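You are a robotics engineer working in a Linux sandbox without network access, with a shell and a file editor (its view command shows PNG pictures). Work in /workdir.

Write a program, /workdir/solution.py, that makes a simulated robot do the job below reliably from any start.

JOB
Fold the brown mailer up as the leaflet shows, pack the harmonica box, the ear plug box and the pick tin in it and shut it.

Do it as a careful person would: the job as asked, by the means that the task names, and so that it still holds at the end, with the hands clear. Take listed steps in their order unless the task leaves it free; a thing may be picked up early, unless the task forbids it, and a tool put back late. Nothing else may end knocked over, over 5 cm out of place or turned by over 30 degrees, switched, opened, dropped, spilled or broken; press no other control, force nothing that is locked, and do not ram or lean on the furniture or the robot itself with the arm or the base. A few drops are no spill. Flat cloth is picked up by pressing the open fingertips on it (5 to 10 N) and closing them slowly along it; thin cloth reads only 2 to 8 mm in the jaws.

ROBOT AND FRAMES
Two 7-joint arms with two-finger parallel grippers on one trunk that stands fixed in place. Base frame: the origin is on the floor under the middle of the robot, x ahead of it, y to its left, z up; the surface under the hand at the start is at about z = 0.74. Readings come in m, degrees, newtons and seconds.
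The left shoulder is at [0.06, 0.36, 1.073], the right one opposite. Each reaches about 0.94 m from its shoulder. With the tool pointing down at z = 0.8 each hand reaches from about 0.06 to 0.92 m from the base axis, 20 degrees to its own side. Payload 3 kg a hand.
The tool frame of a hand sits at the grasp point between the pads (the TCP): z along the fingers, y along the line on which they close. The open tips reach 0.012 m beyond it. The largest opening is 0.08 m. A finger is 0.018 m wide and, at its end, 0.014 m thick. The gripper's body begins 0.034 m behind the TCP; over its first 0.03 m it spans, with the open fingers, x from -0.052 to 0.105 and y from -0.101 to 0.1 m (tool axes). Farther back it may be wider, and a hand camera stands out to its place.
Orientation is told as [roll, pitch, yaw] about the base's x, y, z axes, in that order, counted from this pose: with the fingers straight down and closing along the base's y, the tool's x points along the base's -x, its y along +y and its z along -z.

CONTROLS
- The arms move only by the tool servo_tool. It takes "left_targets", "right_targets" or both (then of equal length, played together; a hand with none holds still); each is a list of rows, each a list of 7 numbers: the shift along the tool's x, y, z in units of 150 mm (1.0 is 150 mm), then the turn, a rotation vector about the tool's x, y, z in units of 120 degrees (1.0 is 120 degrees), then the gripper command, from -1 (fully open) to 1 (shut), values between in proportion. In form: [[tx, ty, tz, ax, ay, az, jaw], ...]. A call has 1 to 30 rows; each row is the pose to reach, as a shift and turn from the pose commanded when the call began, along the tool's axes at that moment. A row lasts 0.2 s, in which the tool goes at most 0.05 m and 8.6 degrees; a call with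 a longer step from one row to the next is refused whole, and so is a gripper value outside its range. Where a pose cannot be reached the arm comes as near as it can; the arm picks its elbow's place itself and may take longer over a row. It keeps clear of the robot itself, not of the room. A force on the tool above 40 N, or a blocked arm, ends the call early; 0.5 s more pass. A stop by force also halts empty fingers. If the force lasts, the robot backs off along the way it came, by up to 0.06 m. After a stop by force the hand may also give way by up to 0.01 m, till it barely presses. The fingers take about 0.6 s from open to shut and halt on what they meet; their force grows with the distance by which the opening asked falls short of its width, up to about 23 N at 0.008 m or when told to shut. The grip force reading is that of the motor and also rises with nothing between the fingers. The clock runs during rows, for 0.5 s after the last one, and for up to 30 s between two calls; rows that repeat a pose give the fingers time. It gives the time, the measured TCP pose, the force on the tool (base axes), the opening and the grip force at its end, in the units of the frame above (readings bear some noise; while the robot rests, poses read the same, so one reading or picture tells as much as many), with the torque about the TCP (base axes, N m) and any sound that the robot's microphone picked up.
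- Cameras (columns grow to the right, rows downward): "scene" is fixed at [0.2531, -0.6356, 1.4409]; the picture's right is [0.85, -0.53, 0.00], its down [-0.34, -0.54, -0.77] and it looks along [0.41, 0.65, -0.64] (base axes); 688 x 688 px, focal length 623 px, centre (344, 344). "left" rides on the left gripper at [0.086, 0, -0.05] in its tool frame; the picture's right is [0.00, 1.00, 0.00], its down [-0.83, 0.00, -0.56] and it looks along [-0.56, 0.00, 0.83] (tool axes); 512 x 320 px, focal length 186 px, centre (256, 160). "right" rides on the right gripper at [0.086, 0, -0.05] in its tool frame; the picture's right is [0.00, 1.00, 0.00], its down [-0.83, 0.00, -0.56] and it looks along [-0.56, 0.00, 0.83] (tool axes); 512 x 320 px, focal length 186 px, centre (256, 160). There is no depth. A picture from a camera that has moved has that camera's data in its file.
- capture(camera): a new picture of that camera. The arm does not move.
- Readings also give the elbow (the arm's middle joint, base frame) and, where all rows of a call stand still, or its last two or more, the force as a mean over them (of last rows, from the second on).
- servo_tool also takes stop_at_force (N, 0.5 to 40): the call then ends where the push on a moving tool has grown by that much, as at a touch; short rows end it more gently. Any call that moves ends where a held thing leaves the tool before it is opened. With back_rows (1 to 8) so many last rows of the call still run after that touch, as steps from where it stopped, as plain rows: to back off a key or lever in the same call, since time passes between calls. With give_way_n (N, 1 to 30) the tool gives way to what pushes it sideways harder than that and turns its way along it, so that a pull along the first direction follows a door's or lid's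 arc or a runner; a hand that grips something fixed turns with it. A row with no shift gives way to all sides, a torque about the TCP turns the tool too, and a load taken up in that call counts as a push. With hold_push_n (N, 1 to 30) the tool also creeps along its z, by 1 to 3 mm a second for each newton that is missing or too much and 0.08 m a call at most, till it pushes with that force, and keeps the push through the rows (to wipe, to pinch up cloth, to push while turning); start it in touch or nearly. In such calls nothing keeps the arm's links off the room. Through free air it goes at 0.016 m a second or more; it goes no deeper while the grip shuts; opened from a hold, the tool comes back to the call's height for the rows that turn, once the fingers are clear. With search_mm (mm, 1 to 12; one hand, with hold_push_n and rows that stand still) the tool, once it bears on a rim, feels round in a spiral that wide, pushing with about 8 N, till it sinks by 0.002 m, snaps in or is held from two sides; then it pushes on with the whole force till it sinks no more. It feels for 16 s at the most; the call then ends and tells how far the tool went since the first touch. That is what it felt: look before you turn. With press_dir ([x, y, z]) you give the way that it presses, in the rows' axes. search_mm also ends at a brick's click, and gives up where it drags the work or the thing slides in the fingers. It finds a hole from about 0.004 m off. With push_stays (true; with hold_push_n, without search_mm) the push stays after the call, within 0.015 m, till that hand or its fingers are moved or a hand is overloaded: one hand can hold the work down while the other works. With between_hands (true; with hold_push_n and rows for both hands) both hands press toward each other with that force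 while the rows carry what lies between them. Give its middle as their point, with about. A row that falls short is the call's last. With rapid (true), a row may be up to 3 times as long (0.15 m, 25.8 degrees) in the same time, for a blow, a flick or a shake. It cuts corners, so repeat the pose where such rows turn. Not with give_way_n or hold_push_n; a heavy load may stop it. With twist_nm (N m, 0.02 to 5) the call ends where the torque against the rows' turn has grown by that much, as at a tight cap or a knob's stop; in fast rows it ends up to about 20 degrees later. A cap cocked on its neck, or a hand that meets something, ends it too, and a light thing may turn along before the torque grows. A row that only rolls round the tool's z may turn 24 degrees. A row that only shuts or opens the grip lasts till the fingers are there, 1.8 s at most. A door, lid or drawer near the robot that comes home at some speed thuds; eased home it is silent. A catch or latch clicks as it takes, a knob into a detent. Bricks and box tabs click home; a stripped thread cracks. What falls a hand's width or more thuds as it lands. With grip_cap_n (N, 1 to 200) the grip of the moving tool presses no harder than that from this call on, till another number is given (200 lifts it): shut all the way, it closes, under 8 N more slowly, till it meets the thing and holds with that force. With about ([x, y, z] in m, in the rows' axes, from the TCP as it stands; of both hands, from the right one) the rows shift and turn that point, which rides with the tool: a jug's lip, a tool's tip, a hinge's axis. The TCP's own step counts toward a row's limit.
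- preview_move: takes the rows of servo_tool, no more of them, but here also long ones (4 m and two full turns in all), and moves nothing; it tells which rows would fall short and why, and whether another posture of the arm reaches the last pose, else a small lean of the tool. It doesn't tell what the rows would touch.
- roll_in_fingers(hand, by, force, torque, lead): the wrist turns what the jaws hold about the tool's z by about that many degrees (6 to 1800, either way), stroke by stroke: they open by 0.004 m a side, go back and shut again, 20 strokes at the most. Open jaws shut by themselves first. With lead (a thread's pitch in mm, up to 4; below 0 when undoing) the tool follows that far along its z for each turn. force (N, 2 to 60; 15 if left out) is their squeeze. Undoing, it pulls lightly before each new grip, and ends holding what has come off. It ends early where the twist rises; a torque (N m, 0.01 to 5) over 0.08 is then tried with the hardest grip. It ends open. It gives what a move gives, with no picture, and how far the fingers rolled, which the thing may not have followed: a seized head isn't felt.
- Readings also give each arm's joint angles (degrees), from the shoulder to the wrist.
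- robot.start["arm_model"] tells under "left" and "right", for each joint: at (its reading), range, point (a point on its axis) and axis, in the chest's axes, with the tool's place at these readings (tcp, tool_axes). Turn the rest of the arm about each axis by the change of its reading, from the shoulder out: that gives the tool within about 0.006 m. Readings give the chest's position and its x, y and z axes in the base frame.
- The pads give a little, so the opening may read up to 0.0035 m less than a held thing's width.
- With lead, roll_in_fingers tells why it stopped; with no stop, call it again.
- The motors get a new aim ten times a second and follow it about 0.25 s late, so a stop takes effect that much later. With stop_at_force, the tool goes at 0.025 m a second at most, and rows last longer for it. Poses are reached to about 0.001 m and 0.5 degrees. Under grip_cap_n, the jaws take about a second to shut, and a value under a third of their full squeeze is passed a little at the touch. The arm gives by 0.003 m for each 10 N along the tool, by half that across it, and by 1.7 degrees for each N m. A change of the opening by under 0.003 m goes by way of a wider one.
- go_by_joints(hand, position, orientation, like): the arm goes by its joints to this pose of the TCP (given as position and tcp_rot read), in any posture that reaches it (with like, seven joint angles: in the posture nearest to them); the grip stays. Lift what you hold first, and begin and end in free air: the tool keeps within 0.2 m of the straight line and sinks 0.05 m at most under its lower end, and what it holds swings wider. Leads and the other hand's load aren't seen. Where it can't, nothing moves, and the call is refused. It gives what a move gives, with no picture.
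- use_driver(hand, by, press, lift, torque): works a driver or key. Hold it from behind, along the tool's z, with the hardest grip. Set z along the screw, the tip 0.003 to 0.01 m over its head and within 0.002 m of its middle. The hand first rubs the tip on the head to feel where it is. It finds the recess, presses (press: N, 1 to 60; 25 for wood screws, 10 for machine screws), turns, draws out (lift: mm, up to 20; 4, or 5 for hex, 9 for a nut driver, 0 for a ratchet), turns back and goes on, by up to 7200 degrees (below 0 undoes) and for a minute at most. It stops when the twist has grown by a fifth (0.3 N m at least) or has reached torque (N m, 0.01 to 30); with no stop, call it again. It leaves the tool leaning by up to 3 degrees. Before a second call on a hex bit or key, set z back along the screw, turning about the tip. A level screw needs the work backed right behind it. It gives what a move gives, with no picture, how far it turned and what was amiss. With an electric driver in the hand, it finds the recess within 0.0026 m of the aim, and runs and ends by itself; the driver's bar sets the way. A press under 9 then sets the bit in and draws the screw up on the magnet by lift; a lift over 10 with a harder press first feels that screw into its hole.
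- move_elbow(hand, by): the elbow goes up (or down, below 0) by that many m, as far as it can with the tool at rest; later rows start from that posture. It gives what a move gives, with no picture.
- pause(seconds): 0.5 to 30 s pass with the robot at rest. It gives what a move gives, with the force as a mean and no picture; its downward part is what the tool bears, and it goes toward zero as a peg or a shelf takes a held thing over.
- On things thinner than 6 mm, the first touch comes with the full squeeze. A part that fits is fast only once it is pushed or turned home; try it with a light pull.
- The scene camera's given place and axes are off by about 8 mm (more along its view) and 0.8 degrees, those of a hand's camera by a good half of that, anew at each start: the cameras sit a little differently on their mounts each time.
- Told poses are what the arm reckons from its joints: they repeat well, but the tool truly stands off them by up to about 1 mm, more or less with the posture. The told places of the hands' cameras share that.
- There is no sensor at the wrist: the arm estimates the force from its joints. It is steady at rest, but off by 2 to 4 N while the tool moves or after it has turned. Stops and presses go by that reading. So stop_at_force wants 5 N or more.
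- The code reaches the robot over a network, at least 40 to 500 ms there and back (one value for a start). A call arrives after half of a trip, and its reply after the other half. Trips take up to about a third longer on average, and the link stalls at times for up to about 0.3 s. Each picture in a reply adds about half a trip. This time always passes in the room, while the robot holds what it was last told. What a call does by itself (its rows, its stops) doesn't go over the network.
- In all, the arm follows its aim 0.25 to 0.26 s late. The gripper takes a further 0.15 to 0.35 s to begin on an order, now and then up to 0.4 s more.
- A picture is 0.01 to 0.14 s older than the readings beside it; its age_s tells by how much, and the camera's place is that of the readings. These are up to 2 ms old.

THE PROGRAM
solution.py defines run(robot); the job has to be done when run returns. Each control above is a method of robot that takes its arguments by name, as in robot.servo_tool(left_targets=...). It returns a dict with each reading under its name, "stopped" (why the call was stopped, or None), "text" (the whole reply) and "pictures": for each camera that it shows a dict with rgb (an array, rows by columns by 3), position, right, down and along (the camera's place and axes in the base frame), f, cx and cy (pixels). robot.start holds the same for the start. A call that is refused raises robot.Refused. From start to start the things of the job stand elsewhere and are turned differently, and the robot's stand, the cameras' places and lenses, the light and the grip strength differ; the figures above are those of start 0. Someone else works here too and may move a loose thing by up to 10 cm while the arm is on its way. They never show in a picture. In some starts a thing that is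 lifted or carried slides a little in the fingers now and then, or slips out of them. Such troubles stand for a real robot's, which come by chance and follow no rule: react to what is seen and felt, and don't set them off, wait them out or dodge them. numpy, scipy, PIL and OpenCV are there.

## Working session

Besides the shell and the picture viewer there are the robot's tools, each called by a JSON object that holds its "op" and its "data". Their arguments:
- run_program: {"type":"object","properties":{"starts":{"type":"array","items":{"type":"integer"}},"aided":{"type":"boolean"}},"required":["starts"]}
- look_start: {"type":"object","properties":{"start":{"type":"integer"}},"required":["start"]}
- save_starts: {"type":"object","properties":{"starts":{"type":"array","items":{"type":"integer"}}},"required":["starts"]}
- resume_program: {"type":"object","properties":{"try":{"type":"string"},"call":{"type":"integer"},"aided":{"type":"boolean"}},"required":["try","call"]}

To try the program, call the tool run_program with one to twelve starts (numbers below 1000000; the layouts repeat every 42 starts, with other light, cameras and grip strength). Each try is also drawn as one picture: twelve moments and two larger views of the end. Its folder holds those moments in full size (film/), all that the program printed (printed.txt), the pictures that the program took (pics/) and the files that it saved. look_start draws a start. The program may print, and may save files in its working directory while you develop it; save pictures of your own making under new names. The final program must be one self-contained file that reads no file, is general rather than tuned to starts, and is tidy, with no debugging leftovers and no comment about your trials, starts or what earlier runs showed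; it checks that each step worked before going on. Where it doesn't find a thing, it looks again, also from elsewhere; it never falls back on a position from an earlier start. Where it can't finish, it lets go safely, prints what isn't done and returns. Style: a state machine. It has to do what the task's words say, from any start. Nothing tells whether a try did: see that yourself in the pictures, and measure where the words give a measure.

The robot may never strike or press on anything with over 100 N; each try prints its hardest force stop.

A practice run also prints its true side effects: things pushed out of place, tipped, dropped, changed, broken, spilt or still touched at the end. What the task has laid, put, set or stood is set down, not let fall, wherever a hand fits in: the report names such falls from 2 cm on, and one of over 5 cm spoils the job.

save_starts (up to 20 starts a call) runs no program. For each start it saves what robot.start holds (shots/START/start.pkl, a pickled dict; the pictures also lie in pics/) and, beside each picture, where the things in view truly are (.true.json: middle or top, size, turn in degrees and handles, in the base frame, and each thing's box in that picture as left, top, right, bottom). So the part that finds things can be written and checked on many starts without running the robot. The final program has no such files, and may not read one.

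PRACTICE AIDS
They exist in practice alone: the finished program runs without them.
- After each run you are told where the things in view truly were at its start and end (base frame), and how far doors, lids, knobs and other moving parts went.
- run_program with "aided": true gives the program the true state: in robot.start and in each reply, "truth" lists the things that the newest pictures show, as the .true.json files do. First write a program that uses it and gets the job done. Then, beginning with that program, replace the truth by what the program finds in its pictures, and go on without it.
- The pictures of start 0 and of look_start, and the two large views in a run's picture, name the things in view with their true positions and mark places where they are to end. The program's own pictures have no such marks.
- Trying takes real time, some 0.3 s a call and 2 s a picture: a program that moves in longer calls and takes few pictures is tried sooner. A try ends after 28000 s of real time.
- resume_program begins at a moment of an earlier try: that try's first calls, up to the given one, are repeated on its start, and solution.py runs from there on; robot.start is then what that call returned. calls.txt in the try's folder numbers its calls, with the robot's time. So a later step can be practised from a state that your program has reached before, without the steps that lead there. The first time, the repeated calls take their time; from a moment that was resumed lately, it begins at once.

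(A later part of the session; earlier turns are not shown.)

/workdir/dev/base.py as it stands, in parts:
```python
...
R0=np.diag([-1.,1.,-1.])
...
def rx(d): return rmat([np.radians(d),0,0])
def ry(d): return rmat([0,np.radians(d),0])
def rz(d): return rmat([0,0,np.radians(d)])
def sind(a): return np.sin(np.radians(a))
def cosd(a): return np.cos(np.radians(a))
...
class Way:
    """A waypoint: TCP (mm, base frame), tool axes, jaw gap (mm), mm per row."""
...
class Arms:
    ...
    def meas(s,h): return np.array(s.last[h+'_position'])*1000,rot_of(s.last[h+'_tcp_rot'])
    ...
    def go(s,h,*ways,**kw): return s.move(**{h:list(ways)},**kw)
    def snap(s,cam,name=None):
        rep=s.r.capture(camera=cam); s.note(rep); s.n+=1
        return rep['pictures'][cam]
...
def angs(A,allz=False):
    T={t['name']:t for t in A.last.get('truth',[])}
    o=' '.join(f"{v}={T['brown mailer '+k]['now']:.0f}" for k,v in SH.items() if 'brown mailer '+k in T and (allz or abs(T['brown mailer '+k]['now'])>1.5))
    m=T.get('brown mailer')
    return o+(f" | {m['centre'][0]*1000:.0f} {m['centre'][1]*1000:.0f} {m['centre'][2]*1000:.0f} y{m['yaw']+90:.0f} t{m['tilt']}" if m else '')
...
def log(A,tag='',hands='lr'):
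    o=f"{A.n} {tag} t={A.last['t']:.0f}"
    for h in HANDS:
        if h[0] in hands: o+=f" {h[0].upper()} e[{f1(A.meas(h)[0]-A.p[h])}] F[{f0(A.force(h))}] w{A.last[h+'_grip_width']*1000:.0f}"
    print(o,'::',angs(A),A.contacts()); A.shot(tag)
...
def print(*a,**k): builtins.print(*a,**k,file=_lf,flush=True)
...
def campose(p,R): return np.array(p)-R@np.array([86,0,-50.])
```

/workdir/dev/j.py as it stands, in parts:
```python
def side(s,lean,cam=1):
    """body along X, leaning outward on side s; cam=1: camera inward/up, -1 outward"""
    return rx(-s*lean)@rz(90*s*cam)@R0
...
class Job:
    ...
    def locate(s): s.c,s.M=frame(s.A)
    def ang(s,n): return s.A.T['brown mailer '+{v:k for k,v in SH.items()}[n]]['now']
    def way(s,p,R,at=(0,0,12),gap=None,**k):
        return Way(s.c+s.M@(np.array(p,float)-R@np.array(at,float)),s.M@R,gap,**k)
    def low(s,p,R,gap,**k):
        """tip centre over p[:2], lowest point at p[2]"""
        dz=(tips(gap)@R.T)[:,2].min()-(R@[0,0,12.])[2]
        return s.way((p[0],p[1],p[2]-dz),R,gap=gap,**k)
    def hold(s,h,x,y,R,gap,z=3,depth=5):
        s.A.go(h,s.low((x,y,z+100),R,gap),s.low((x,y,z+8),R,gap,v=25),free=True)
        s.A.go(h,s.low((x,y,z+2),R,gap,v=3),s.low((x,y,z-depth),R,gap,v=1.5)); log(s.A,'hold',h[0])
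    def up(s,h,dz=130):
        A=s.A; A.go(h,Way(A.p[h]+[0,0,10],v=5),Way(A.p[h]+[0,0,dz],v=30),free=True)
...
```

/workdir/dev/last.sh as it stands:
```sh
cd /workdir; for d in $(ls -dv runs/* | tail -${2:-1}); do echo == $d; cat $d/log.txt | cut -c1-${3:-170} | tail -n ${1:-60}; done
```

View /workdir/start0/pics/000_scene.png

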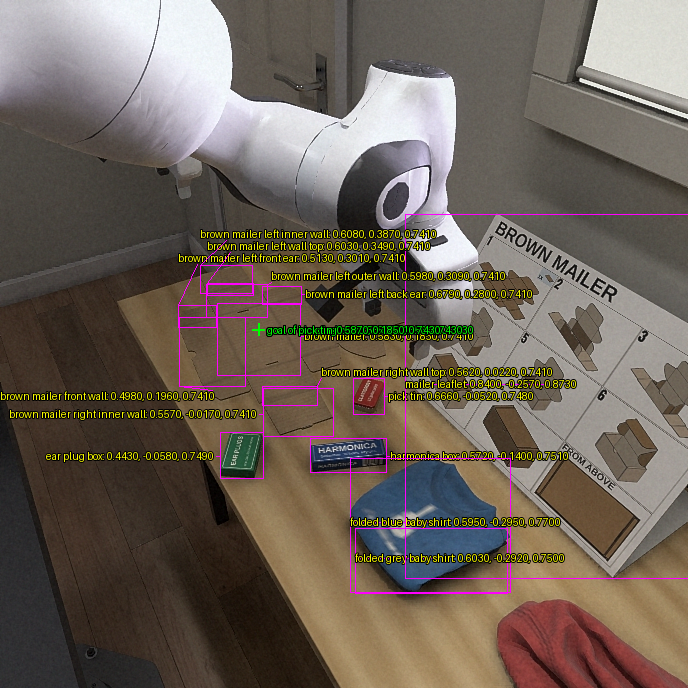

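```bash
cd /workdir; cat dev/e16.py; dev/last.sh 40 3 150; ls pics | head; ls runs/030_start7 runs/030_start7/pics
```

```text
def run(robot,shot=None):
    J=Job(robot); A=J.A; s=J; h='left'; sd=1; x=0
    def G(y,z,g,**k): return s.way((x,sd*y,z),R0,at=(0,sd*g/2,12),gap=g,**k)
    log(A,'start','l')
    A.go(h,G(89.7,31,10,rows=2)); s.up('right',40)
    R=side(-1,30,1)
    A.go('right',s.way((0,-160,150),side(-1,0,-1)),s.way((0,-160,150),side(-1,0,1),gap=80),s.way((0,-60,15),R,v=20),free=True); A.snap('right'); log(A,'a')
    for z,g in ((27,14),(23,14),(23,11),(23,8),(23,0),(20,0),(18,0)):
        A.go(h,G(89.7 if g>8 else 89.7-(9-g)/2,z,g,rows=3)); log(A,f'z{z} g{g}',h[0]); A.snap('right')
        print([(k,A.T['brown mailer '+k]['now'],A.T['brown mailer '+k]['pivot'][2]) for k in ('left outer wall','left wall top','left inner wall')])
== runs/030_start7
FW=-0 BW=-0 LID=-0 LFE=-0 LBE=0 RFE=-0 LO=-0 LT=0 LI=0 RO=-0 LW=0 | 610 136 741 y-1 t0
6 hold t=12 L e[0.5 0.1 9.7] F[-8 -4 28] w80 ::  | 610 136 741 y-1 t0 
NOTE 8 ['stopped in row 13 (left hand):  40 N ']
9 touch t=22 R e[-2.9 -0.1 -0.1] F[-5 -3 1] w0 ::  | 613 136 741 y0 t0 
10 a13.75 t=24 R e[-2.5 -0.1 -2.0] F[-4 -4 -4] w0 :: FW=12 | 613 136 741 y0 t0 
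11 a27.5 t=26 R e[-2.3 -0.2 -1.5] F[-5 -2 -0] w0 :: FW=25 | 614 136 741 y0 t0 
12 a55 t=28 R e[-1.7 -0.2 0.4] F[-5 -5 2] w0 :: FW=52 | 614 136 741 y0 t0 
NOTE 13 ['right hand OOR: row 7 (row 7: the arm would meet the other arm; short by 0.004 m and 0.0 degrees)']
17 hold t=40 L e[0.8 -0.6 6.6] F[-7 -5 19] w60 :: FW=22 | 613 136 741 y0 t0 
RESYNC right 0.4 -0.1 -4.7 2 -2 1
19 lift2 t=46 R e[-0.8 0.3 -0.2] F[-0 -2 -1] w0 :: FW=65 | 616 136 742 y1 t0 
20 over t=51 R e[-0.4 0.9 1.8] F[2 0 4] w0 :: FW=132 | 619 136 741 y2 t0 
22 rel t=56 R e[-0.1 -0.1 -0.1] F[2 -2 0] w0 :: FW=67 | 618 136 741 y2 t0 
26 hold t=68 R e[-0.3 0.0 8.0] F[-4 -5 17] w55 :: FW=67 | 617 136 742 y2 t0 
28 ear90 t=76 L e[-0.2 1.3 0.8] F[-5 3 7] w0 :: FW=78 LFE=65 | 641 130 742 y-6 t0 
29 ear135 t=78 L e[1.9 11.7 1.2] F[-5 24 12] w0 :: FW=72 LFE=88 | 636 118 742 y-4 t0 
30 rel t=81 L e[-0.1 -0.5 0.1] F[-2 1 2] w0 :: FW=71 LFE=45 | 641 120 742 y-6 t0 
32 touch t=91 L e[0.6 3.1 0.6] F[0 4 3] w26 :: FW=70 LFE=45 | 641 121 742 y-6 t0 
33 a11.25 t=93 L e[0.7 2.8 0.6] F[-2 3 5] w26 :: FW=70 LFE=45 LT=5 LI=6 | 641 120 742 y-6 t0 
34 a22.5 t=95 L e[0.6 2.9 0.8] F[-2 3 4] w26 :: FW=69 LFE=45 LT=10 LI=11 | 641 120 742 y-6 t0 
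35 a45 t=97 L e[0.9 2.2 2.2] F[1 0 6] w26 :: FW=69 LFE=45 LT=15 LI=29 | 641 120 742 y-6 t0 
FW=69 LFE=45 LI=8 | 641 120 742 y-6 t0
38 lift t=110 L e[0.3 0.1 -0.4] F[-2 -1 3] w79 :: FW=68 LFE=45 LT=11 LI=70 | 641 120 742 y-6 t0 
39 up t=115 L e[0.3 -0.2 -0.4] F[-3 -1 4] w79 :: FW=57 LFE=84 RFE=2 LO=80 LT=10 LI=86 | 641 121 743 y-6 t1 
40 over t=117 L e[-0.3 -0.5 -0.0] F[-4 -3 5] w80 :: FW=57 LFE=82 LO=78 LT=10 LI=115 | 641 121 742 y-6 t0 
41 down t=121 L e[0.0 1.7 0.3] F[-1 -1 7] w32 :: FW=56 LFE=90 LO=90 LT=6 LI=142 | 641 122 741 y-6 t0 
NOTE 42 ['stopped in row 2 (left hand): the held thing left the tool; the commanded pose is now the measured one']
43 g26 t=124 L e[-0.2 -0.2 0.0] F[-0 -0 5] w27 :: FW=56 LFE=90 RFE=2 LO=90 LT=15 LI=139 | 641 121 742 y-6 t0 
44 g20 t=125 L e[-0.1 0.1 0.1] F[-0 -1 4] w21 :: FW=56 LFE=90 RFE=2 LO=90 LT=27 LI=134 | 641 121 742 y-7 t0 
45 g16 t=127 L e[-0.1 -0.2 0.1] F[-1 -1 5] w18 :: FW=56 LFE=90 RFE=2 LO=90 LT=35 LI=131 | 641 121 741 y-6 t0 
46 g13 t=128 L e[-0.3 -0.4 0.2] F[-0 -0 4] w15 :: FW=56 LFE=90 RFE=2 LO=90 LT=41 LI=129 | 641 121 742 y-6 t0 
47 g10 t=129 L e[-0.3 -0.7 0.1] F[-0 -0 4] w12 :: FW=56 LFE=90 RFE=2 LO=90 LT=47 LI=127 | 641 121 742 y-6 t0 
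48 pinch t=131 L e[0.4 0.8 -0.2] F[-0 2 3] w8 :: FW=56 LFE=90 RFE=2 LO=90 LT=56 LI=123 | 641 120 742 y-7 t0 
49 open t=134 L e[-0.2 -0.6 -0.2] F[-1 -2 2] w30 :: FW=56 LFE=88 LO=88 LT=42 LI=118 | 641 123 741 y-7 t0 
50 up t=135 L e[-0.0 0.0 0.2] F[-0 -2 3] w30 :: FW=56 LFE=58 LO=45 LT=26 LI=80 | 642 126 742 y-7 t0 
== runs/031_start7
0 start t=129 L e[0.0 0.0 0.0] F[-0 -0 4] w12 :: FW=56 LFE=90 RFE=2 LO=90 LT=47 LI=127 | 641 121 742 y-6 t0 
1 z33 t=130 L e[0.4 -0.3 1.5] F[-1 -2 7] w11 :: FW=56 LFE=90 RFE=2 LO=90 LT=51 LI=124 | 642 121 741 y-7 t0 
2 z31 t=131 L e[0.9 -0.0 2.3] F[-3 1 9] w11 :: FW=56 LFE=90 RFE=2 LO=90 LT=54 LI=123 | 642 121 741 y-7 t0 
3 z29 t=132 L e[1.1 -0.0 4.1] F[-5 -0 12] w10 :: FW=56 LFE=90 RFE=2 LO=90 LT=55 LI=122 | 642 121 742 y-7 t0 
4 z27 t=133 L e[1.2 -0.0 6.0] F[-4 0 14] w10 :: FW=56 LFE=90 RFE=2 LO=90 LT=56 LI=121 | 642 121 742 y-7 t0 
5 z25 t=134 L e[1.3 0.1 7.9] F[-6 1 18] w10 :: FW=56 LFE=90 LO=90 LT=57 LI=121 | 642 121 742 y-7 t0 
6 z23 t=135 L e[1.6 0.1 9.6] F[-7 1 22] w11 :: FW=56 LFE=89 LO=90 LT=60 LI=118 | 642 121 742 y-7 t0 
7 pinch t=137 L e[1.9 0.5 9.5] F[-7 3 22] w9 :: FW=56 LFE=90 LO=90 LT=63 LI=116 | 642 121 742 y-7 t0 
8 open t=139 L e[1.8 0.3 10.4] F[-2 -1 5] w30 :: FW=56 LFE=88 LO=88 LT=52 LI=112 | 642 122 741 y-7 t0 
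9 up t=141 L e[-0.1 -0.0 0.0] F[-0 -2 3] w30 :: FW=56 LFE=58 LO=45 LT=33 LI=80 | 642 127 742 y-7 t0 
FW=56 BW=-0 LID=0 LFE=58 RFE=1 RBE=1 LI=80 RO=-0 RT=1 RI=0 RW=1 | 642 127 742 y-7 t0
== runs/032_start7
0 start t=129 L e[0.0 0.0 0.0] F[-0 -0 4] w12 :: FW=56 LFE=90 RFE=2 LO=90 LT=47 LI=127 | 641 121 742 y-6 t0 
NOTE 3 ['stopped in row 17 (left hand): the held thing left the tool; the commanded pose is now the measured one']
RESYNC right 0.9 -4.4 6.4 -10 -12 16
5 a t=142 L e[3.0 5.3 3.2] F[2 8 3] w11 R e[0.0 0.0 0.0] F[-10 -12 16] w80 :: FW=55 LFE=93 RFE=-8 LO=92 LT=57 LI=119 | 647 128 743 y-6 t1 
6 z27 g14 t=144 L e[3.7 6.0 6.2] F[1 10 10] w15 :: FW=50 LFE=92 RFE=-6 LO=91 LT=54 LI=117 | 647 128 741 y-5 t0 
[('left outer wall', 91.3, 0.741), ('left wall top', 53.8, 0.814), ('left inner wall', 117.3, 0.818)]
8 z23 g14 t=145 L e[3.8 5.8 10.0] F[-3 11 18] w16 :: FW=49 LFE=92 RFE=-6 LO=91 LT=56 LI=115 | 647 128 741 y-5 t0 
[('left outer wall', 91.3, 0.741), ('left wall top', 56.1, 0.814), ('left inner wall', 114.6, 0.818)]
10 z23 g11 t=147 L e[3.9 6.3 9.9] F[-5 11 19] w13 :: FW=46 LFE=90 RFE=-4 LO=90 LT=58 LI=117 | 647 128 741 y-5 t0 
[('left outer wall', 90.4, 0.741), ('left wall top', 58.0, 0.814), ('left inner wall', 116.6, 0.818)]
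12 z23 g8 t=148 L e[4.0 4.8 9.8] F[-2 9 18] w10 :: FW=46 LFE=89 RFE=-3 LO=89 LT=60 LI=119 | 646 125 741 y-6 t0 
[('left outer wall', 89.4, 0.741), ('left wall top', 60.1, 0.814), ('left inner wall', 118.7, 0.818)]
14 z23 g0 t=150 L e[3.9 4.6 9.7] F[-2 9 18] w9 :: FW=46 LFE=90 RFE=-3 LO=90 LT=60 LI=119 | 646 125 741 y-6 t0 
[('left outer wall', 90.0, 0.741), ('left wall top', 60.3, 0.814), ('left inner wall', 119.4, 0.818)]
16 z20 g0 t=151 L e[3.9 4.5 12.7] F[-4 9 24] w9 :: FW=46 LFE=90 RFE=-3 LO=90 LT=60 LI=119 | 646 125 741 y-6 t0 
[('left outer wall', 90.0, 0.741), ('left wall top', 60.3, 0.814), ('left inner wall', 119.4, 0.818)]
18 z18 g0 t=152 L e[4.0 4.5 14.7] F[-5 9 28] w9 :: FW=46 LFE=90 RFE=-3 LO=90 LT=60 LI=119 | 646 125 741 y-6 t0 
[('left outer wall', 90.0, 0.741), ('left wall top', 60.3, 0.814), ('left inner wall', 119.4, 0.818)]
runs/030_start7:
calls.txt
film
film.png
log.txt
pics
printed.txt
rec.pkl
solution.py

runs/030_start7/pics:
000_left.json
000_left.png
000_right.json
000_right.png
000_scene.json
000_scene.png
003_left.json
003_left.png
068_scene.json
068_scene.png
069_left.json
069_left.png
```

```bash
cd /workdir; cat > dev/k.py <<'E'
def unit(a): return np.array([cosd(a),sind(a)])
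def hand(sd): return 'left' if sd>0 else 'right'
class Job(Job):
    def lag(s,h): return s.M.T@(s.A.meas(h)[0]-s.A.p[h])
    def fw(s,sd,a,r,gap=None,tilt=None,y=50,g=None,dz=0,**k):
        """outer pad's edge on the outer face of the front wall standing at a"""
        R=ry((a if tilt is None else tilt)-90)@side(sd,22,-1); g=(3 if not gap else gap) if g is None else g
        return s.way((-49-r*cosd(a)-1.5*sind(a),sd*y,1.5+r*sind(a)-1.5*cosd(a)+dz),R,at=(0,-np.sign(R[0,1])*g/2,12),gap=gap,**k)
    def front(s,itf=4):
        A=s.A; h='right'
        A.go('left',s.way((25,100,200),side(1,22,-1)))
        s.hold('left',25,50,side(1,22,-1),80,depth=9)
        R=ry(-2.5)@side(-1,22,-1); sg=-np.sign(R[0,1]); sx=-np.sign(R[2,0])
        P=lambda x,z,**k:s.way((-49-x,-48,z),R,at=(sx*8.7,sg*40,12),gap=80,**k)
        L=73.4; z=1.6
        A.go(h,P(L+9,100),P(L+9,6,v=20),free=True)
        A.go(h,P(L+7,3,v=3),P(L+3,z,v=1),P(L-itf,z,v=1)); log(A,'touch')
        e=-s.lag(h)[0]; r=L-itf+e-3
        arc=lambda a,**k:P(r*cosd(a)+1.4*sind(a),z+1.5+r*sind(a)-1.4*cosd(a),**k)
        A.go(h,arc(0,v=1),*[arc(a) for a in np.linspace(0,50,20)[1:]]); log(A,'lift')
        A.go(h,s.fw(-1,65,70,80,85,v=5),s.fw(-1,80,55,60,85,v=5),s.fw(-1,85,48,30,v=5),s.fw(-1,85,48,8,v=5)); log(A,'up')
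        s.up('left'); A.go('left',s.way((0,160,170),side(1,15,-1)))
        A.go(h,s.fw(-1,85,48,0,v=5),Way(rows=3)); log(A,'grip'); s.locate()
    def swing(s,sd,a0,a1,**k):
        s.A.go(hand(sd),*[s.fw(sd,a,48,**k) for a in np.linspace(a0,a1,2+int(abs(a1-a0)/6))]); log(s.A,f'fw{a1}',hand(sd)[0])
    def front_ear(s,sd,top=130):
        A=s.A; h=hand(sd); R=side(sd,15,-1)
        P=lambda e,rho=33,z=42,**k:s.way((-49+rho*sind(e),sd*(84.8+rho*cosd(e)),z),R,gap=0,**k)
        A.go(h,P(-55,45,110),P(-55,45,v=20),free=True)
        for a,b in ((-30,60),(60,100),(100,115),(115,top)):
            A.go(h,*[P(e,v=8) for e in np.linspace(a,b,5)]); log(A,f'ear{b}')
        A.go(h,P(100,v=8),P(70,v=8),P(40,v=8),P(30,40,110,v=20),free=True); log(A,'rel')
    def wall(s,sd,x=-20,itf=3.5):
        A=s.A; h=hand(sd)
        def L(q,lean=0,gap=0,**k): return s.way((x,sd*q[0],q[1]),rx(-sd*lean)@R0,at=(0,-sd*(gap/2+13.5 if gap else 11.7),12),gap=gap,**k)
        def G(q,lean,gap,**k): return s.way((x,sd*q[0],q[1]),rx(-sd*lean)@R0,at=(0,sd*gap/2,12),gap=gap,**k)
        z=1.3; E=239.3
        A.go(h,L((E+9,110)),L((E+9,6),v=20),free=True)
        A.go(h,L((E+7,3),v=3),L((E+3,z),v=1),L((E-3,z),v=1)); log(A,'touch')
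        r=E-3+sd*s.lag(h)[1]-itf-88.2
        arc=lambda a,**k:L((88.2+r*cosd(a)+1.4*sind(a),z+1.5+r*sind(a)-1.4*cosd(a)),**k)
        for a0,a1 in ((0,6),(6,15),(15,30),(30,45)):
            A.go(h,*[arc(a) for a in np.linspace(a0,a1,8)]); log(A,f'a{a1}',h[0])
        A.go(h,*[L((89.7+150*cosd(a),150*sind(a)-d),l,g,v=10) for a,d,l,g in ((52,8,5,0),(60,12,10,10),(70,12,18,22),(78,12,25,34),(86,12,28,34))]); log(A,'a86',h[0])
        yield
        LT=lambda b,r:np.array([88.2,74.6])+r*unit(90+b)+1.5*unit(b)
        A.go(h,L((94,108),28,34,v=8)); log(A,'slide',h[0])
        for b0,b1 in ((0,30),(30,60),(60,90),(90,100)):
            A.go(h,*[L(LT(b,33),28,34,v=4) for b in np.linspace(b0,b1,3)]); log(A,f'b{b1}',h[0])
        for zz,l,g in ((55,22,34),(50,14,32),(44,6,30),(38,0,28),(38,0,20),(38,0,15),(38,0,12),(38,0,9)):
            A.go(h,G((89.7,zz),l,g,v=3,w=4,rows=3)); log(A,f'z{zz} g{g}',h[0])
        A.go(h,Way(gap=0,rows=2)); log(A,'pinch',h[0])
        A.go(h,Way(gap=30,rows=3)); log(A,'open',h[0]); s.up(h); log(A,'up',h[0])
E
cat > dev/e17.py <<'E'
def run(robot,shot=None):
    J=Job(robot); A=J.A
    if shot: A.shot=shot
    Rd=ry(30)@R0
    def look(): A.go('left',Way(campose(J.c+J.M@[-60,80,170],Rd),Rd),free=True); A.snap('left'); print(angs(A,True))
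    A.go('right',Way([450,-300,1050],R0,0)); look(); J.locate()
    J.front()
    J.swing(-1,85,90,dz=-4); J.locate()
    J.front_ear(1); J.locate()
    J.swing(-1,90,72,dz=-4); J.locate()
    for _ in J.wall(1): J.swing(-1,72,90,dz=-4)
    A.go('right',Way(gap=50,rows=3)); J.up('right'); log(A,'free'); look()
E
cat dev/base.py dev/j.py dev/k.py dev/e17.py > solution.py
```

```text
(no output)
```

{"op": "run_program", "data": {"starts": [7], "aided": true}}

```text
start 7: the program ran to its end; ended at 99 s after 49 calls; force stops 0; side effects: none; picture: runs/033_start7/film.png
truly, at the start (base frame, m): brown mailer middle [0.61, 0.136, 0.741], turned -91.0 degrees; harmonica box middle [0.559, -0.185, 0.751], turned -11.0 degrees; brown mailer inside top [0.614, 0.136, 0.743], turned -91.0 degrees; ear plug box middle [0.47, -0.102, 0.749], turned 80.0 degrees; pick tin middle [0.672, -0.17, 0.748], turned -82.0 degrees; brown mailer left front ear middle [0.527, 0.243, 0.741], turned to -0.0 degrees (shut 90.0, open 0.0); folded blue baby shirt middle [0.595, -0.345, 0.77], turned -89.0 degrees; brown mailer left outer wall middle [0.612, 0.261, 0.741], turned to -0.0 degrees (shut 90.0, open 0.0); brown mailer front wall middle [0.525, 0.137, 0.741], turned to -0.0 degrees (shut 90.0, open 0.0); brown mailer left wall top middle [0.612, 0.301, 0.741], turned to 0.0 degrees (shut 90.0, open 0.0); folded grey baby shirt middle [0.603, -0.342, 0.75], turned -91.0 degrees; mailer leaflet middle [0.825, -0.285, 0.873], turned -89.0 degrees; brown mailer left inner wall middle [0.612, 0.34, 0.741], turned to 0.0 degrees (shut 90.0, open 0.0); brown mailer left back ear middle [0.695, 0.242, 0.741], turned to 0.0 degrees (shut 90.0, open 0.0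); brown mailer back wall middle [0.696, 0.135, 0.741], turned to -0.0 degrees (shut 90.0, open 0.0); brown mailer right inner wall middle [0.609, -0.068, 0.741], turned to 0.0 degrees (shut 90.0, open 0.0)
truly, at the end (base frame, m): brown mailer middle [0.614, 0.128, 0.742], turned -90.0 degrees; harmonica box middle [0.559, -0.185, 0.751], turned -11.0 degrees; brown mailer inside top [0.618, 0.128, 0.743], turned -90.0 degrees; ear plug box middle [0.47, -0.102, 0.749], turned 80.0 degrees; pick tin middle [0.672, -0.17, 0.748], turned -82.0 degrees; brown mailer left outer wall middle [0.614, 0.253, 0.742], turned to 0.2 degrees (shut 90.0, open 0.0); brown mailer left front ear middle [0.53, 0.234, 0.742], turned to 0.0 degrees (shut 90.0, open 0.0); brown mailer left wall top middle [0.614, 0.293, 0.742], turned to -0.0 degrees (shut 90.0, open 0.0); brown mailer left back ear middle [0.698, 0.235, 0.742], turned to 0.1 degrees (shut 90.0, open 0.0); brown mailer front wall middle [0.529, 0.128, 0.742], turned to 0.4 degrees (shut 90.0, open 0.0); brown mailer left inner wall middle [0.613, 0.332, 0.742], turned to -0.0 degrees (shut 90.0, open 0.0); brown mailer back wall middle [0.7, 0.128, 0.742], turned to -0.0 degrees (shut 90.0, open 0.0); brown mailer right front ear middle [0.53, 0.021, 0.742], turned to 0.0 degrees (shut 90.0, open 0.0); brown mailer left lid wing middle [0.782, 0.232, 0.742], turned to 0.0 degrees (shut 90.0, open 0.0); brown mailer right outer wall middle [0.614, 0.003, 0.742], turned to 0.0 degrees (shut 90.0, open 0.0); brown mailer lid middle [0.783, 0.128, 0.742], turned to -0.0 degrees (shut 90.0, open 0.0)
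truly, parts that move: brown mailer left front ear turns from 90 (shut) to 0 (open) degrees: -0 at the start, -0 to -0 on the way, 0 at the end; brown mailer left outer wall turns from 90 (shut) to 0 (open) degrees: -0 at the start, -0 to 0.2 on the way, 0.2 at the end; brown mailer front wall turns from 90 (shut) to 0 (open) degrees: -0 at the start, -0 to 0.4 on the way, 0.4 at the end; brown mailer left wall top turns from 90 (shut) to 0 (open) degrees: 0 at the start, 0 to 0 on the way, -0 at the end; brown mailer left inner wall turns from 90 (shut) to 0 (open) degrees: 0 at the start, 0 to 0 on the way, -0 at the end; brown mailer left back ear turns from 90 (shut) to 0 (open) degrees: 0 at the start, 0 to 0.1 on the way, 0.1 at the end; brown mailer back wall turns from 90 (shut) to 0 (open) degrees: -0 at the start, -0 to -0 on the way, -0 at the end; brown mailer right inner wall turns from 90 (shut) to 0 (open) degrees: 0 at the start, 0 to 0 on the way, -0 at the end
```

```bash
cd /workdir; dev/last.sh 60 1 190
```

```text
== runs/033_start7
FW=-0 BW=-0 LID=-0 LFE=-0 LBE=0 RFE=-0 LO=-0 LT=0 LI=0 RO=-0 LW=0 | 610 136 741 y-1 t0
6 hold t=12 L e[0.4 -0.1 8.7] F[-8 -5 23] w80 ::  | 611 136 741 y-1 t0 
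8 touch t=20 L e[1.9 0.2 8.9] F[-3 -6 22] w80 R e[-1.9 -0.8 -0.2] F[-3 -2 0] w80 ::  | 612 136 741 y0 t0 
9 lift t=25 L e[2.4 0.1 8.6] F[-1 -6 23] w80 R e[-0.7 -0.2 0.2] F[1 -2 -0] w80 ::  | 613 136 741 y0 t0 
10 up t=28 L e[2.4 0.1 8.6] F[-1 -6 23] w80 R e[-0.0 0.4 0.1] F[2 -2 -1] w8 ::  | 613 136 741 y0 t0 
13 grip t=33 L e[-0.1 0.2 -0.1] F[-2 -5 4] w80 R e[0.2 0.1 0.5] F[3 -2 1] w0 ::  | 612 136 742 y0 t0 
14 fw90 t=34 R e[0.1 -0.4 0.5] F[2 -1 0] w0 ::  | 612 136 742 y0 t0 
16 ear60 t=39 L e[0.3 0.1 -0.2] F[-2 -5 4] w0 R e[-0.1 -0.4 0.6] F[2 -1 -0] w0 ::  | 612 136 742 y0 t0 
17 ear100 t=40 L e[-0.1 -0.0 -0.7] F[-2 -5 3] w0 R e[0.0 -0.4 0.6] F[1 -1 2] w0 ::  | 612 136 742 y0 t0 
18 ear115 t=42 L e[-0.2 0.2 0.0] F[-1 -5 3] w0 R e[0.0 -0.5 0.6] F[2 -1 1] w0 ::  | 612 136 742 y0 t0 
19 ear130 t=44 L e[-0.1 -0.1 0.1] F[-0 -5 2] w0 R e[0.0 -0.4 0.6] F[2 -1 0] w0 ::  | 612 136 742 y0 t0 
20 rel t=47 L e[-0.2 0.4 -0.8] F[-3 -5 3] w0 R e[0.1 -0.4 0.5] F[2 -3 0] w0 ::  | 612 136 742 y0 t0 
21 fw72 t=48 R e[0.2 0.1 0.7] F[4 -3 -0] w0 ::  | 612 136 742 y0 t0 
23 touch t=56 L e[-0.2 0.0 -0.1] F[-0 -1 1] w0 R e[0.0 0.4 0.5] F[3 -1 0] w0 ::  | 613 132 742 y0 t0 
24 a6 t=58 L e[0.1 0.1 0.2] F[0 -2 2] w0 ::  | 614 128 742 y0 t0 
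25 a15 t=60 L e[0.4 0.3 -0.3] F[-1 -0 4] w0 ::  | 614 128 742 y0 t0 
26 a30 t=62 L e[0.0 -0.0 -0.0] F[-2 -3 2] w0 ::  | 614 128 742 y0 t0 
27 a45 t=64 L e[0.0 -0.4 -0.1] F[0 -2 2] w0 ::  | 614 128 742 y0 t0 
28 a86 t=67 L e[0.5 -0.2 -0.1] F[-1 -1 4] w34 ::  | 614 128 742 y0 t0 
29 fw90 t=69 R e[-0.1 0.3 0.1] F[2 -2 -0] w0 ::  | 614 128 742 y0 t0 
30 slide t=70 L e[-0.1 0.1 -0.4] F[-2 -0 2] w34 ::  | 614 128 742 y0 t0 
31 b30 t=72 L e[-0.0 -0.3 -0.3] F[-4 -1 4] w34 ::  | 614 128 742 y0 t0 
32 b60 t=74 L e[-0.3 0.0 -0.8] F[-2 0 4] w34 ::  | 614 128 742 y0 t0 
33 b90 t=76 L e[-0.4 0.4 -0.8] F[-1 -1 4] w34 ::  | 614 128 742 y0 t0 
34 b100 t=77 L e[-0.5 -0.1 -0.3] F[-2 -2 5] w34 ::  | 614 128 742 y0 t0 
35 z55 g34 t=79 L e[0.3 -0.1 -0.8] F[-4 -1 4] w34 ::  | 614 128 742 y0 t0 
36 z50 g32 t=80 L e[0.1 -0.1 -0.0] F[-0 -3 4] w32 ::  | 614 128 742 y0 t0 
37 z44 g30 t=82 L e[0.2 0.2 0.5] F[-1 -2 5] w30 ::  | 614 128 742 y0 t0 
38 z38 g28 t=84 L e[0.2 0.1 0.1] F[1 -4 4] w28 ::  | 614 128 742 y0 t0 
39 z38 g20 t=85 L e[0.3 0.2 0.2] F[0 -4 4] w20 ::  | 614 128 742 y0 t0 
40 z38 g15 t=86 L e[0.1 -0.2 0.1] F[0 -3 4] w15 ::  | 614 128 742 y0 t0 
41 z38 g12 t=88 L e[0.2 -0.1 -0.1] F[-0 -2 4] w12 ::  | 614 128 742 y0 t0 
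42 z38 g9 t=89 L e[-0.0 -0.6 0.0] F[0 -2 3] w8 ::  | 614 128 742 y0 t0 
43 pinch t=91 L e[-0.0 -0.6 -0.1] F[0 -2 3] w0 ::  | 614 128 742 y0 t0 
44 open t=92 L e[0.5 -0.1 -0.3] F[-0 -2 4] w30 ::  | 614 128 742 y0 t0 
45 up t=94 L e[0.2 0.4 -0.1] F[-2 -2 1] w30 ::  | 614 128 742 y0 t0 
47 free t=98 L e[0.2 -0.1 -0.1] F[-1 -2 1] w30 R e[0.1 -0.2 -0.2] F[3 -2 -1] w50 ::  | 614 128 742 y0 t0 
FW=0 BW=-0 LID=-0 LFE=0 LBE=0 RFE=0 LO=0 LT=-0 LI=-0 RO=0 LW=0 | 614 128 742 y0 t0
```

```bash
cd /workdir; cat > dev/e18.py <<'E'
def run(robot,shot=None):
    J=Job(robot); A=J.A; s=J; h='right'
    Rd=ry(30)@R0
    def look(): A.go('left',Way(campose(J.c+J.M@[-60,0,170],Rd),Rd),free=True); A.snap('left'); print(angs(A,True))
    A.go('right',Way([450,-300,1050],R0,0)); look(); J.locate()
    A.go('left',s.way((25,100,200),side(1,22,-1)))
    s.hold('left',25,60,side(1,22,-1),80,depth=9); A.go('left',Way(A.p['left']+[-3,0,0],v=1)); log(A,'pre')
    for name,R,gap,at in (('outer22',side(-1,22,-1),0,'o'),('outer0',side(-1,0,-1),0,'o'),('narrow15',rx(15)@R0,0,'n'),('pad22',ry(-2.5)@side(-1,22,-1),80,'p')):
        if at=='n': a=(np.sign(R[0,0])*8.7,-np.sign(R[2,1])*11.7,12)
        else: a=(-np.sign(R[2,0]-1e-9)*8.7,np.sign(R[0,1])*(11.7 if at=='o' else -40),12)
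        P=lambda x,z,**k:s.way((-49-x,-70,z),R,at=a,gap=gap,**k); L=73.4
        A.go(h,P(L+9,40),P(L+9,6,v=20),free=True)
        for z in (1.0,1.6,2.2,2.8):
            o=f'{name} z{z}:'
            for itf in (2,4,6,8):
                s.locate()
                A.go(h,P(L+7,3.5,v=3),P(L+3,z,v=1),P(L-itf,z,v=1)); e=s.lag(h); r=L-itf
                arc=lambda a,**k:P(r*cosd(a)+1.4*sind(a),z+1.5+r*sind(a)-1.4*cosd(a),**k)
                A.go(h,*[arc(a) for a in np.linspace(0,10,8)[1:]]); o+=f' itf{itf} e{-e[0]:.1f},{e[2]:.1f} FW={s.ang("FW"):.0f} |'
                A.go(h,P(L+7,14,v=4),free=True)
            print(o)
E
cat dev/base.py dev/j.py dev/k.py dev/e18.py > solution.py
```

```text
(no output)
```

{"op": "run_program", "data": {"starts": [7], "aided": true}}

```text
start 7: the program ran to its end; ended at 491 s after 203 calls; force stops 0; side effects: mailer is still touched; picture: runs/034_start7/film.png
truly, at the start (base frame, m): brown mailer middle [0.61, 0.136, 0.741], turned -91.0 degrees; harmonica box middle [0.559, -0.185, 0.751], turned -11.0 degrees; brown mailer inside top [0.614, 0.136, 0.743], turned -91.0 degrees; ear plug box middle [0.47, -0.102, 0.749], turned 80.0 degrees; pick tin middle [0.672, -0.17, 0.748], turned -82.0 degrees; brown mailer left front ear middle [0.527, 0.243, 0.741], turned to -0.0 degrees (shut 90.0, open 0.0); folded blue baby shirt middle [0.595, -0.345, 0.77], turned -89.0 degrees; brown mailer left outer wall middle [0.612, 0.261, 0.741], turned to -0.0 degrees (shut 90.0, open 0.0); brown mailer front wall middle [0.525, 0.137, 0.741], turned to -0.0 degrees (shut 90.0, open 0.0); brown mailer left wall top middle [0.612, 0.301, 0.741], turned to 0.0 degrees (shut 90.0, open 0.0); folded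 grey baby shirt middle [0.603, -0.342, 0.75], turned -91.0 degrees; mailer leaflet middle [0.825, -0.285, 0.873], turned -89.0 degrees; brown mailer left inner wall middle [0.612, 0.34, 0.741], turned to 0.0 degrees (shut 90.0, open 0.0); brown mailer left back ear middle [0.695, 0.242, 0.741], turned to 0.0 degrees (shut 90.0, open 0.0); brown mailer back wall middle [0.696, 0.135, 0.741], turned to -0.0 degrees (shut 90.0, open 0.0); brown mailer right inner wall middle [0.609, -0.068, 0.741], turned to 0.0 degrees (shut 90.0, open 0.0)
truly, at the end (base frame, m): brown mailer middle [0.664, 0.19, 0.741], turned -34.0 degrees; harmonica box middle [0.559, -0.185, 0.751], turned -11.0 degrees; brown mailer inside top [0.667, 0.194, 0.743], turned -34.0 degrees; ear plug box middle [0.47, -0.102, 0.749], turned 80.0 degrees; pick tin middle [0.672, -0.17, 0.748], turned -82.0 degrees; brown mailer right front ear middle [0.706, 0.061, 0.742], turned to 0.0 degrees (shut 90.0, open 0.0); brown mailer front wall middle [0.617, 0.119, 0.742], turned to 1.1 degrees (shut 90.0, open 0.0); brown mailer back wall middle [0.712, 0.261, 0.741], turned to 0.0 degrees (shut 90.0, open 0.0); brown mailer left outer wall middle [0.561, 0.26, 0.742], turned to 0.1 degrees (shut 90.0, open 0.0); brown mailer left front ear middle [0.529, 0.18, 0.742], turned to 0.0 degrees (shut 90.0, open 0.0); brown mailer right outer wall middle [0.768, 0.121, 0.742], turned to 0.1 degrees (shut 90.0, open 0.0); brown mailer left back ear middle [0.623, 0.319, 0.742], turned to 0.1 degrees (shut 90.0, open 0.0); brown mailer left wall top middle [0.527, 0.282, 0.742], turned to -0.1 degrees (shut 90.0, open 0.0); brown mailer right wall top middle [0.801, 0.098, 0.742], turned to -0.0 degrees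 (shut 90.0, open 0.0); brown mailer right back ear middle [0.8, 0.201, 0.742], turned to 0.0 degrees (shut 90.0, open 0.0); brown mailer right inner wall middle [0.834, 0.077, 0.742], turned to -0.0 degrees (shut 90.0, open 0.0)
truly, parts that move: brown mailer left front ear turns from 90 (shut) to 0 (open) degrees: -0 at the start, -0 to -0 on the way, 0 at the end; brown mailer left outer wall turns from 90 (shut) to 0 (open) degrees: -0 at the start, -0 to 0.1 on the way, 0.1 at the end; brown mailer front wall turns from 90 (shut) to 0 (open) degrees: -0 at the start, -0 to 9 on the way, 1.1 at the end; brown mailer left wall top turns from 90 (shut) to 0 (open) degrees: 0 at the start, -0.1 to 0 on the way, -0.1 at the end; brown mailer left inner wall turns from 90 (shut) to 0 (open) degrees: 0 at the start, 0 to 0 on the way, -0 at the end; brown mailer left back ear turns from 90 (shut) to 0 (open) degrees: 0 at the start, 0 to 0.1 on the way, 0.1 at the end; brown mailer back wall turns from 90 (shut) to 0 (open) degrees: -0 at the start, -0 to -0 on the way, 0 at the end; brown mailer right inner wall turns from 90 (shut) to 0 (open) degrees: 0 at the start, 0 to 0 on the way, -0 at the end
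```

```bash
cd /workdir; dev/last.sh 60 1 190
```

```text
== runs/034_start7
FW=-0 BW=-0 LID=-0 LFE=-0 LBE=0 RFE=-0 RBE=0 LO=-0 LT=0 RO=-0 RT=0 | 610 136 741 y-1 t0
6 hold t=12 L e[0.3 -0.0 8.6] F[-8 -4 23] w80 ::  | 611 136 741 y-1 t0 
7 pre t=13 L e[3.3 0.1 8.7] F[3 -7 20] w80 R e[-0.5 -0.4 0.0] F[1 -1 1] w0 ::  | 611 136 741 y-1 t0 
outer22 z1.0: itf2 e3.0,-0.4 FW=9 | itf4 e3.9,0.0 FW=9 | itf6 e3.8,0.2 FW=8 | itf8 e4.1,0.0 FW=8 |
outer22 z1.6: itf2 e3.2,0.3 FW=8 | itf4 e3.9,-0.5 FW=9 | itf6 e4.2,-0.3 FW=8 | itf8 e4.2,-0.5 FW=8 |
outer22 z2.2: itf2 e2.7,-0.1 FW=9 | itf4 e3.4,-0.2 FW=8 | itf6 e4.2,-0.2 FW=8 | itf8 e3.8,-0.6 FW=8 |
outer22 z2.8: itf2 e2.3,-0.1 FW=9 | itf4 e3.3,0.0 FW=9 | itf6 e3.7,-0.5 FW=8 | itf8 e1.1,0.5 FW=0 |
outer0 z1.0: itf2 e3.1,0.0 FW=9 | itf4 e3.6,0.0 FW=8 | itf6 e3.4,-0.3 FW=8 | itf8 e3.6,-0.4 FW=7 |
outer0 z1.6: itf2 e2.7,0.0 FW=8 | itf4 e3.2,0.4 FW=8 | itf6 e3.8,0.2 FW=7 | itf8 e3.5,-0.5 FW=8 |
outer0 z2.2: itf2 e2.8,0.1 FW=8 | itf4 e3.5,-0.0 FW=8 | itf6 e2.9,-0.0 FW=7 | itf8 e3.5,-0.4 FW=7 |
outer0 z2.8: itf2 e2.6,-0.1 FW=8 | itf4 e3.4,0.1 FW=0 | itf6 e3.1,-0.7 FW=8 | itf8 e0.3,0.6 FW=0 |
narrow15 z1.0: itf2 e1.6,0.3 FW=9 | itf4 e2.9,0.3 FW=8 | itf6 e3.0,0.3 FW=7 | itf8 e3.4,0.1 FW=8 |
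narrow15 z1.6: itf2 e1.6,0.2 FW=8 | itf4 e2.9,-0.2 FW=8 | itf6 e2.8,-0.4 FW=8 | itf8 e3.4,0.1 FW=7 |
narrow15 z2.2: itf2 e1.1,0.5 FW=8 | itf4 e2.3,0.1 FW=8 | itf6 e2.9,-0.1 FW=8 | itf8 e2.8,-0.2 FW=8 |
narrow15 z2.8: itf2 e1.5,0.1 FW=9 | itf4 e2.5,0.3 FW=8 | itf6 e2.9,0.2 FW=8 | itf8 e0.1,0.8 FW=0 |
pad22 z1.0: itf2 e1.4,-0.2 FW=8 | itf4 e2.1,-0.4 FW=9 | itf6 e2.4,-0.6 FW=0 | itf8 e2.5,-0.3 FW=8 |
pad22 z1.6: itf2 e1.4,-0.7 FW=1 | itf4 e2.6,-1.0 FW=8 | itf6 e2.4,-0.9 FW=8 | itf8 e2.9,-0.5 FW=0 |
pad22 z2.2: itf2 e1.5,-0.6 FW=0 | itf4 e2.3,-1.1 FW=0 | itf6 e2.7,-1.0 FW=0 | itf8 e2.8,-0.7 FW=1 |
pad22 z2.8: itf2 e1.2,-0.6 FW=1 | itf4 e1.9,-0.9 FW=1 | itf6 e2.2,-0.6 FW=1 | itf8 e2.0,-1.0 FW=1 |
```

```bash
cd /workdir
python3 - <<'E'
s=open('dev/k.py').read()
a=s.index("    def front(s"); b=s.index("    def swing")
s=s[:a]+'''    def hold(s,h,x,y,R,gap,z=3,depth=8):
        s.A.go(h,s.low((x,y,z+100),R,gap),s.low((x,y,z+8),R,gap,v=25),free=True)
        w=s.low((x,y,z-depth),R,gap,v=1.5); w.p[0]-=depth*.25
        s.A.go(h,s.low((x,y,z+1.5),R,gap,v=3),w); log(s.A,'hold',h[0])
    def front(s,itf=4,top=130):
        A=s.A; h='right'
        s.hold('left',35,35,ry(8)@rz(-179)@R0,70)
        R=side(-1,22,-1); at=(-np.sign(R[2,0])*8.7,np.sign(R[0,1])*12.8,12)
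        P=lambda x,z,**k:s.way((-49-x,-66,z),R,at=at,gap=0,**k)
        L=73.4; z=1.6
        A.go(h,P(L+9,100),P(L+9,6,v=20),free=True)
        A.go(h,P(L+7,3.5,v=3),P(L+3,z,v=1),P(L-itf,z,v=1)); log(A,'touch')
        r=L-itf
        arc=lambda a,r,dz=0,**k:P(r*cosd(a)+1.5*sind(a),dz+1.5+r*sind(a)-1.5*cosd(a),**k)
        A.go(h,*[arc(a,r,z) for a in np.linspace(0,45,20)[1:]]); log(A,'lift')
        A.go(h,arc(55,L,-8,v=5),arc(70,L,-14,v=6),*[arc(a,56,v=7) for a in np.linspace(90,top,5)]); log(A,'over')
        A.go(h,*[arc(a,58,v=10) for a in np.linspace(top,90,4)],P(70,60,v=10),P(70,100,v=20),free=True); log(A,'rel'); s.locate()
        a=s.ang('FW'); t=max(a,62)
        C=lambda r,g,**k:s.fw(-1,a,r,g,t,g=3,**k)
        A.go(h,C(105,50),C(48,50,v=15),free=True)
        A.go(h,C(48,14,rows=3),s.fw(-1,t,48,0,rows=3)); log(A,'grip')
        s.up('left'); A.go('left',s.way((0,200,200),rz(-90)@R0)); s.locate()
'''+s[b:]
s=s.replace("else 11.7","else 12.8")
open('dev/k.py','w').write(s)
s=open('dev/e17.py').read()
s=s.replace("J.swing(-1,85,90,dz=-4)","J.swing(-1,67,90,dz=-5)").replace("dz=-4","dz=-5")
open('dev/e17.py','w').write(s)
E
cat dev/base.py dev/j.py dev/k.py dev/e17.py > solution.py
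```

```text
(no output)
```

{"op": "run_program", "data": {"starts": [7], "aided": true}}

```text
start 7: the program ran to its end; ended at 44 s after 14 calls; force stops 4, the hardest at 40 N; side effects: mailer is still touched; picture: runs/035_start7/film.png
truly, at the start (base frame, m): brown mailer middle [0.61, 0.136, 0.741], turned -91.0 degrees; harmonica box middle [0.559, -0.185, 0.751], turned -11.0 degrees; brown mailer inside top [0.614, 0.136, 0.743], turned -91.0 degrees; ear plug box middle [0.47, -0.102, 0.749], turned 80.0 degrees; pick tin middle [0.672, -0.17, 0.748], turned -82.0 degrees; brown mailer left front ear middle [0.527, 0.243, 0.741], turned to -0.0 degrees (shut 90.0, open 0.0); folded blue baby shirt middle [0.595, -0.345, 0.77], turned -89.0 degrees; brown mailer left outer wall middle [0.612, 0.261, 0.741], turned to -0.0 degrees (shut 90.0, open 0.0); brown mailer front wall middle [0.525, 0.137, 0.741], turned to -0.0 degrees (shut 90.0, open 0.0); brown mailer left wall top middle [0.612, 0.301, 0.741], turned to 0.0 degrees (shut 90.0, open 0.0); folded grey baby shirt middle [0.603, -0.342, 0.75], turned -91.0 degrees; mailer leaflet middle [0.825, -0.285, 0.873], turned -89.0 degrees; brown mailer left inner wall middle [0.612, 0.34, 0.741], turned to 0.0 degrees (shut 90.0, open 0.0); brown mailer left back ear middle [0.695, 0.242, 0.741], turned to 0.0 degrees (shut 90.0, open 0.0); brown mailer back wall middle [0.696, 0.135, 0.741], turned to -0.0 degrees (shut 90.0, open 0.0); brown mailer right inner wall middle [0.609, -0.068, 0.741], turned to 0.0 degrees (shut 90.0, open 0.0)
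truly, at the end (base frame, m): brown mailer middle [0.612, 0.135, 0.741], turned -90.0 degrees; brown mailer inside top [0.616, 0.135, 0.743], turned -90.0 degrees; pick tin middle [0.672, -0.17, 0.748], turned -82.0 degrees; brown mailer back wall middle [0.697, 0.135, 0.741], turned to 0.0 degrees (shut 90.0, open 0.0); brown mailer left back ear middle [0.696, 0.241, 0.742], turned to 0.1 degrees (shut 90.0, open 0.0); brown mailer right front ear middle [0.528, 0.028, 0.742], turned to 0.0 degrees (shut 90.0, open 0.0); brown mailer front wall middle [0.527, 0.135, 0.742], turned to -0.0 degrees (shut 90.0, open 0.0); brown mailer left outer wall middle [0.612, 0.26, 0.742], turned to 0.1 degrees (shut 90.0, open 0.0); brown mailer left wall top middle [0.611, 0.3, 0.742], turned to -0.0 degrees (shut 90.0, open 0.0); brown mailer lid middle [0.781, 0.135, 0.742], turned to 0.1 degrees (shut 90.0, open 0.0); brown mailer left front ear middle [0.528, 0.241, 0.742], turned to 0.0 degrees (shut 90.0, open 0.0); brown mailer left lid wing middle [0.78, 0.239, 0.742], turned to 0.0 degrees (shut 90.0, open 0.0); brown mailer right back ear middle [0.696, 0.028, 0.742], turned to 0.0 degrees (shut 90.0, open 0.0); brown mailer right outer wall middle [0.612, 0.01, 0.742], turned to 0.0 degrees (shut 90.0, open 0.0); brown mailer left inner wall middle [0.611, 0.338, 0.742], turned to -0.0 degrees (shut 90.0, open 0.0); brown mailer right wall top middle [0.612, -0.03, 0.742], turned to -0.0 degrees (shut 90.0, open 0.0)
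truly, parts that move: brown mailer left front ear turns from 90 (shut) to 0 (open) degrees: -0 at the start, -0 to -0 on the way, 0 at the end; brown mailer left outer wall turns from 90 (shut) to 0 (open) degrees: -0 at the start, -0 to 0.3 on the way, 0.1 at the end; brown mailer front wall turns from 90 (shut) to 0 (open) degrees: -0 at the start, -0 to -0 on the way, -0 at the end; brown mailer left wall top turns from 90 (shut) to 0 (open) degrees: 0 at the start, 0 to 0 on the way, -0 at the end; brown mailer left inner wall turns from 90 (shut) to 0 (open) degrees: 0 at the start, 0 to 0 on the way, -0 at the end; brown mailer left back ear turns from 90 (shut) to 0 (open) degrees: 0 at the start, 0 to 0.1 on the way, 0.1 at the end; brown mailer back wall turns from 90 (shut) to 0 (open) degrees: -0 at the start, -0 to -0 on the way, 0 at the end; brown mailer right inner wall turns from 90 (shut) to 0 (open) degrees: 0 at the start, 0 to 0 on the way, 0 at the end
```

```bash
cd /workdir; dev/last.sh 60 1 190
```

```text
== runs/035_start7
FW=-0 BW=-0 LID=-0 LFE=-0 LBE=0 RFE=-0 LO=-0 LT=0 LI=0 RO=-0 LW=0 | 610 136 741 y-1 t0
5 hold t=12 L e[1.8 0.6 7.5] F[-5 -4 21] w70 ::  | 610 136 741 y-1 t0 
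7 touch t=20 L e[2.5 0.3 7.8] F[-1 -4 21] w70 R e[-2.5 -0.6 0.7] F[-4 -4 2] w0 ::  | 612 135 741 y0 t0 
8 lift t=24 L e[3.0 0.2 7.8] F[-0 -4 20] w70 R e[0.0 0.5 0.3] F[1 -3 -1] w0 ::  | 612 135 742 y0 t0 
9 over t=28 L e[3.0 0.3 7.8] F[0 -4 20] w70 R e[-0.1 -0.4 0.2] F[2 -3 0] w0 ::  | 612 135 741 y0 t0 
10 rel t=32 L e[3.0 0.2 7.7] F[1 -4 19] w70 R e[0.1 0.1 0.4] F[3 -2 -1] w0 ::  | 612 135 741 y0 t0 
NOTE 11 ['stopped in row 5 (right hand):  40 N ']
NOTE 12 ['stopped in row 14 (right hand):  40 N ']
NOTE 13 ['stopped in row 16 (right hand):  40 N ']
NOTE 14 ['stopped in row 15 (right hand):  40 N ']
BLOCKED
```

```bash
cd /workdir; sed -i "s/s.hold('left',35,35,ry(8)@rz(-179)@R0,70)/s.hold('left',17,35,ry(10)@rz(-179)@R0,70)/" dev/k.py; cat dev/base.py dev/j.py dev/k.py dev/e17.py > solution.py
```

```text
(no output)
```

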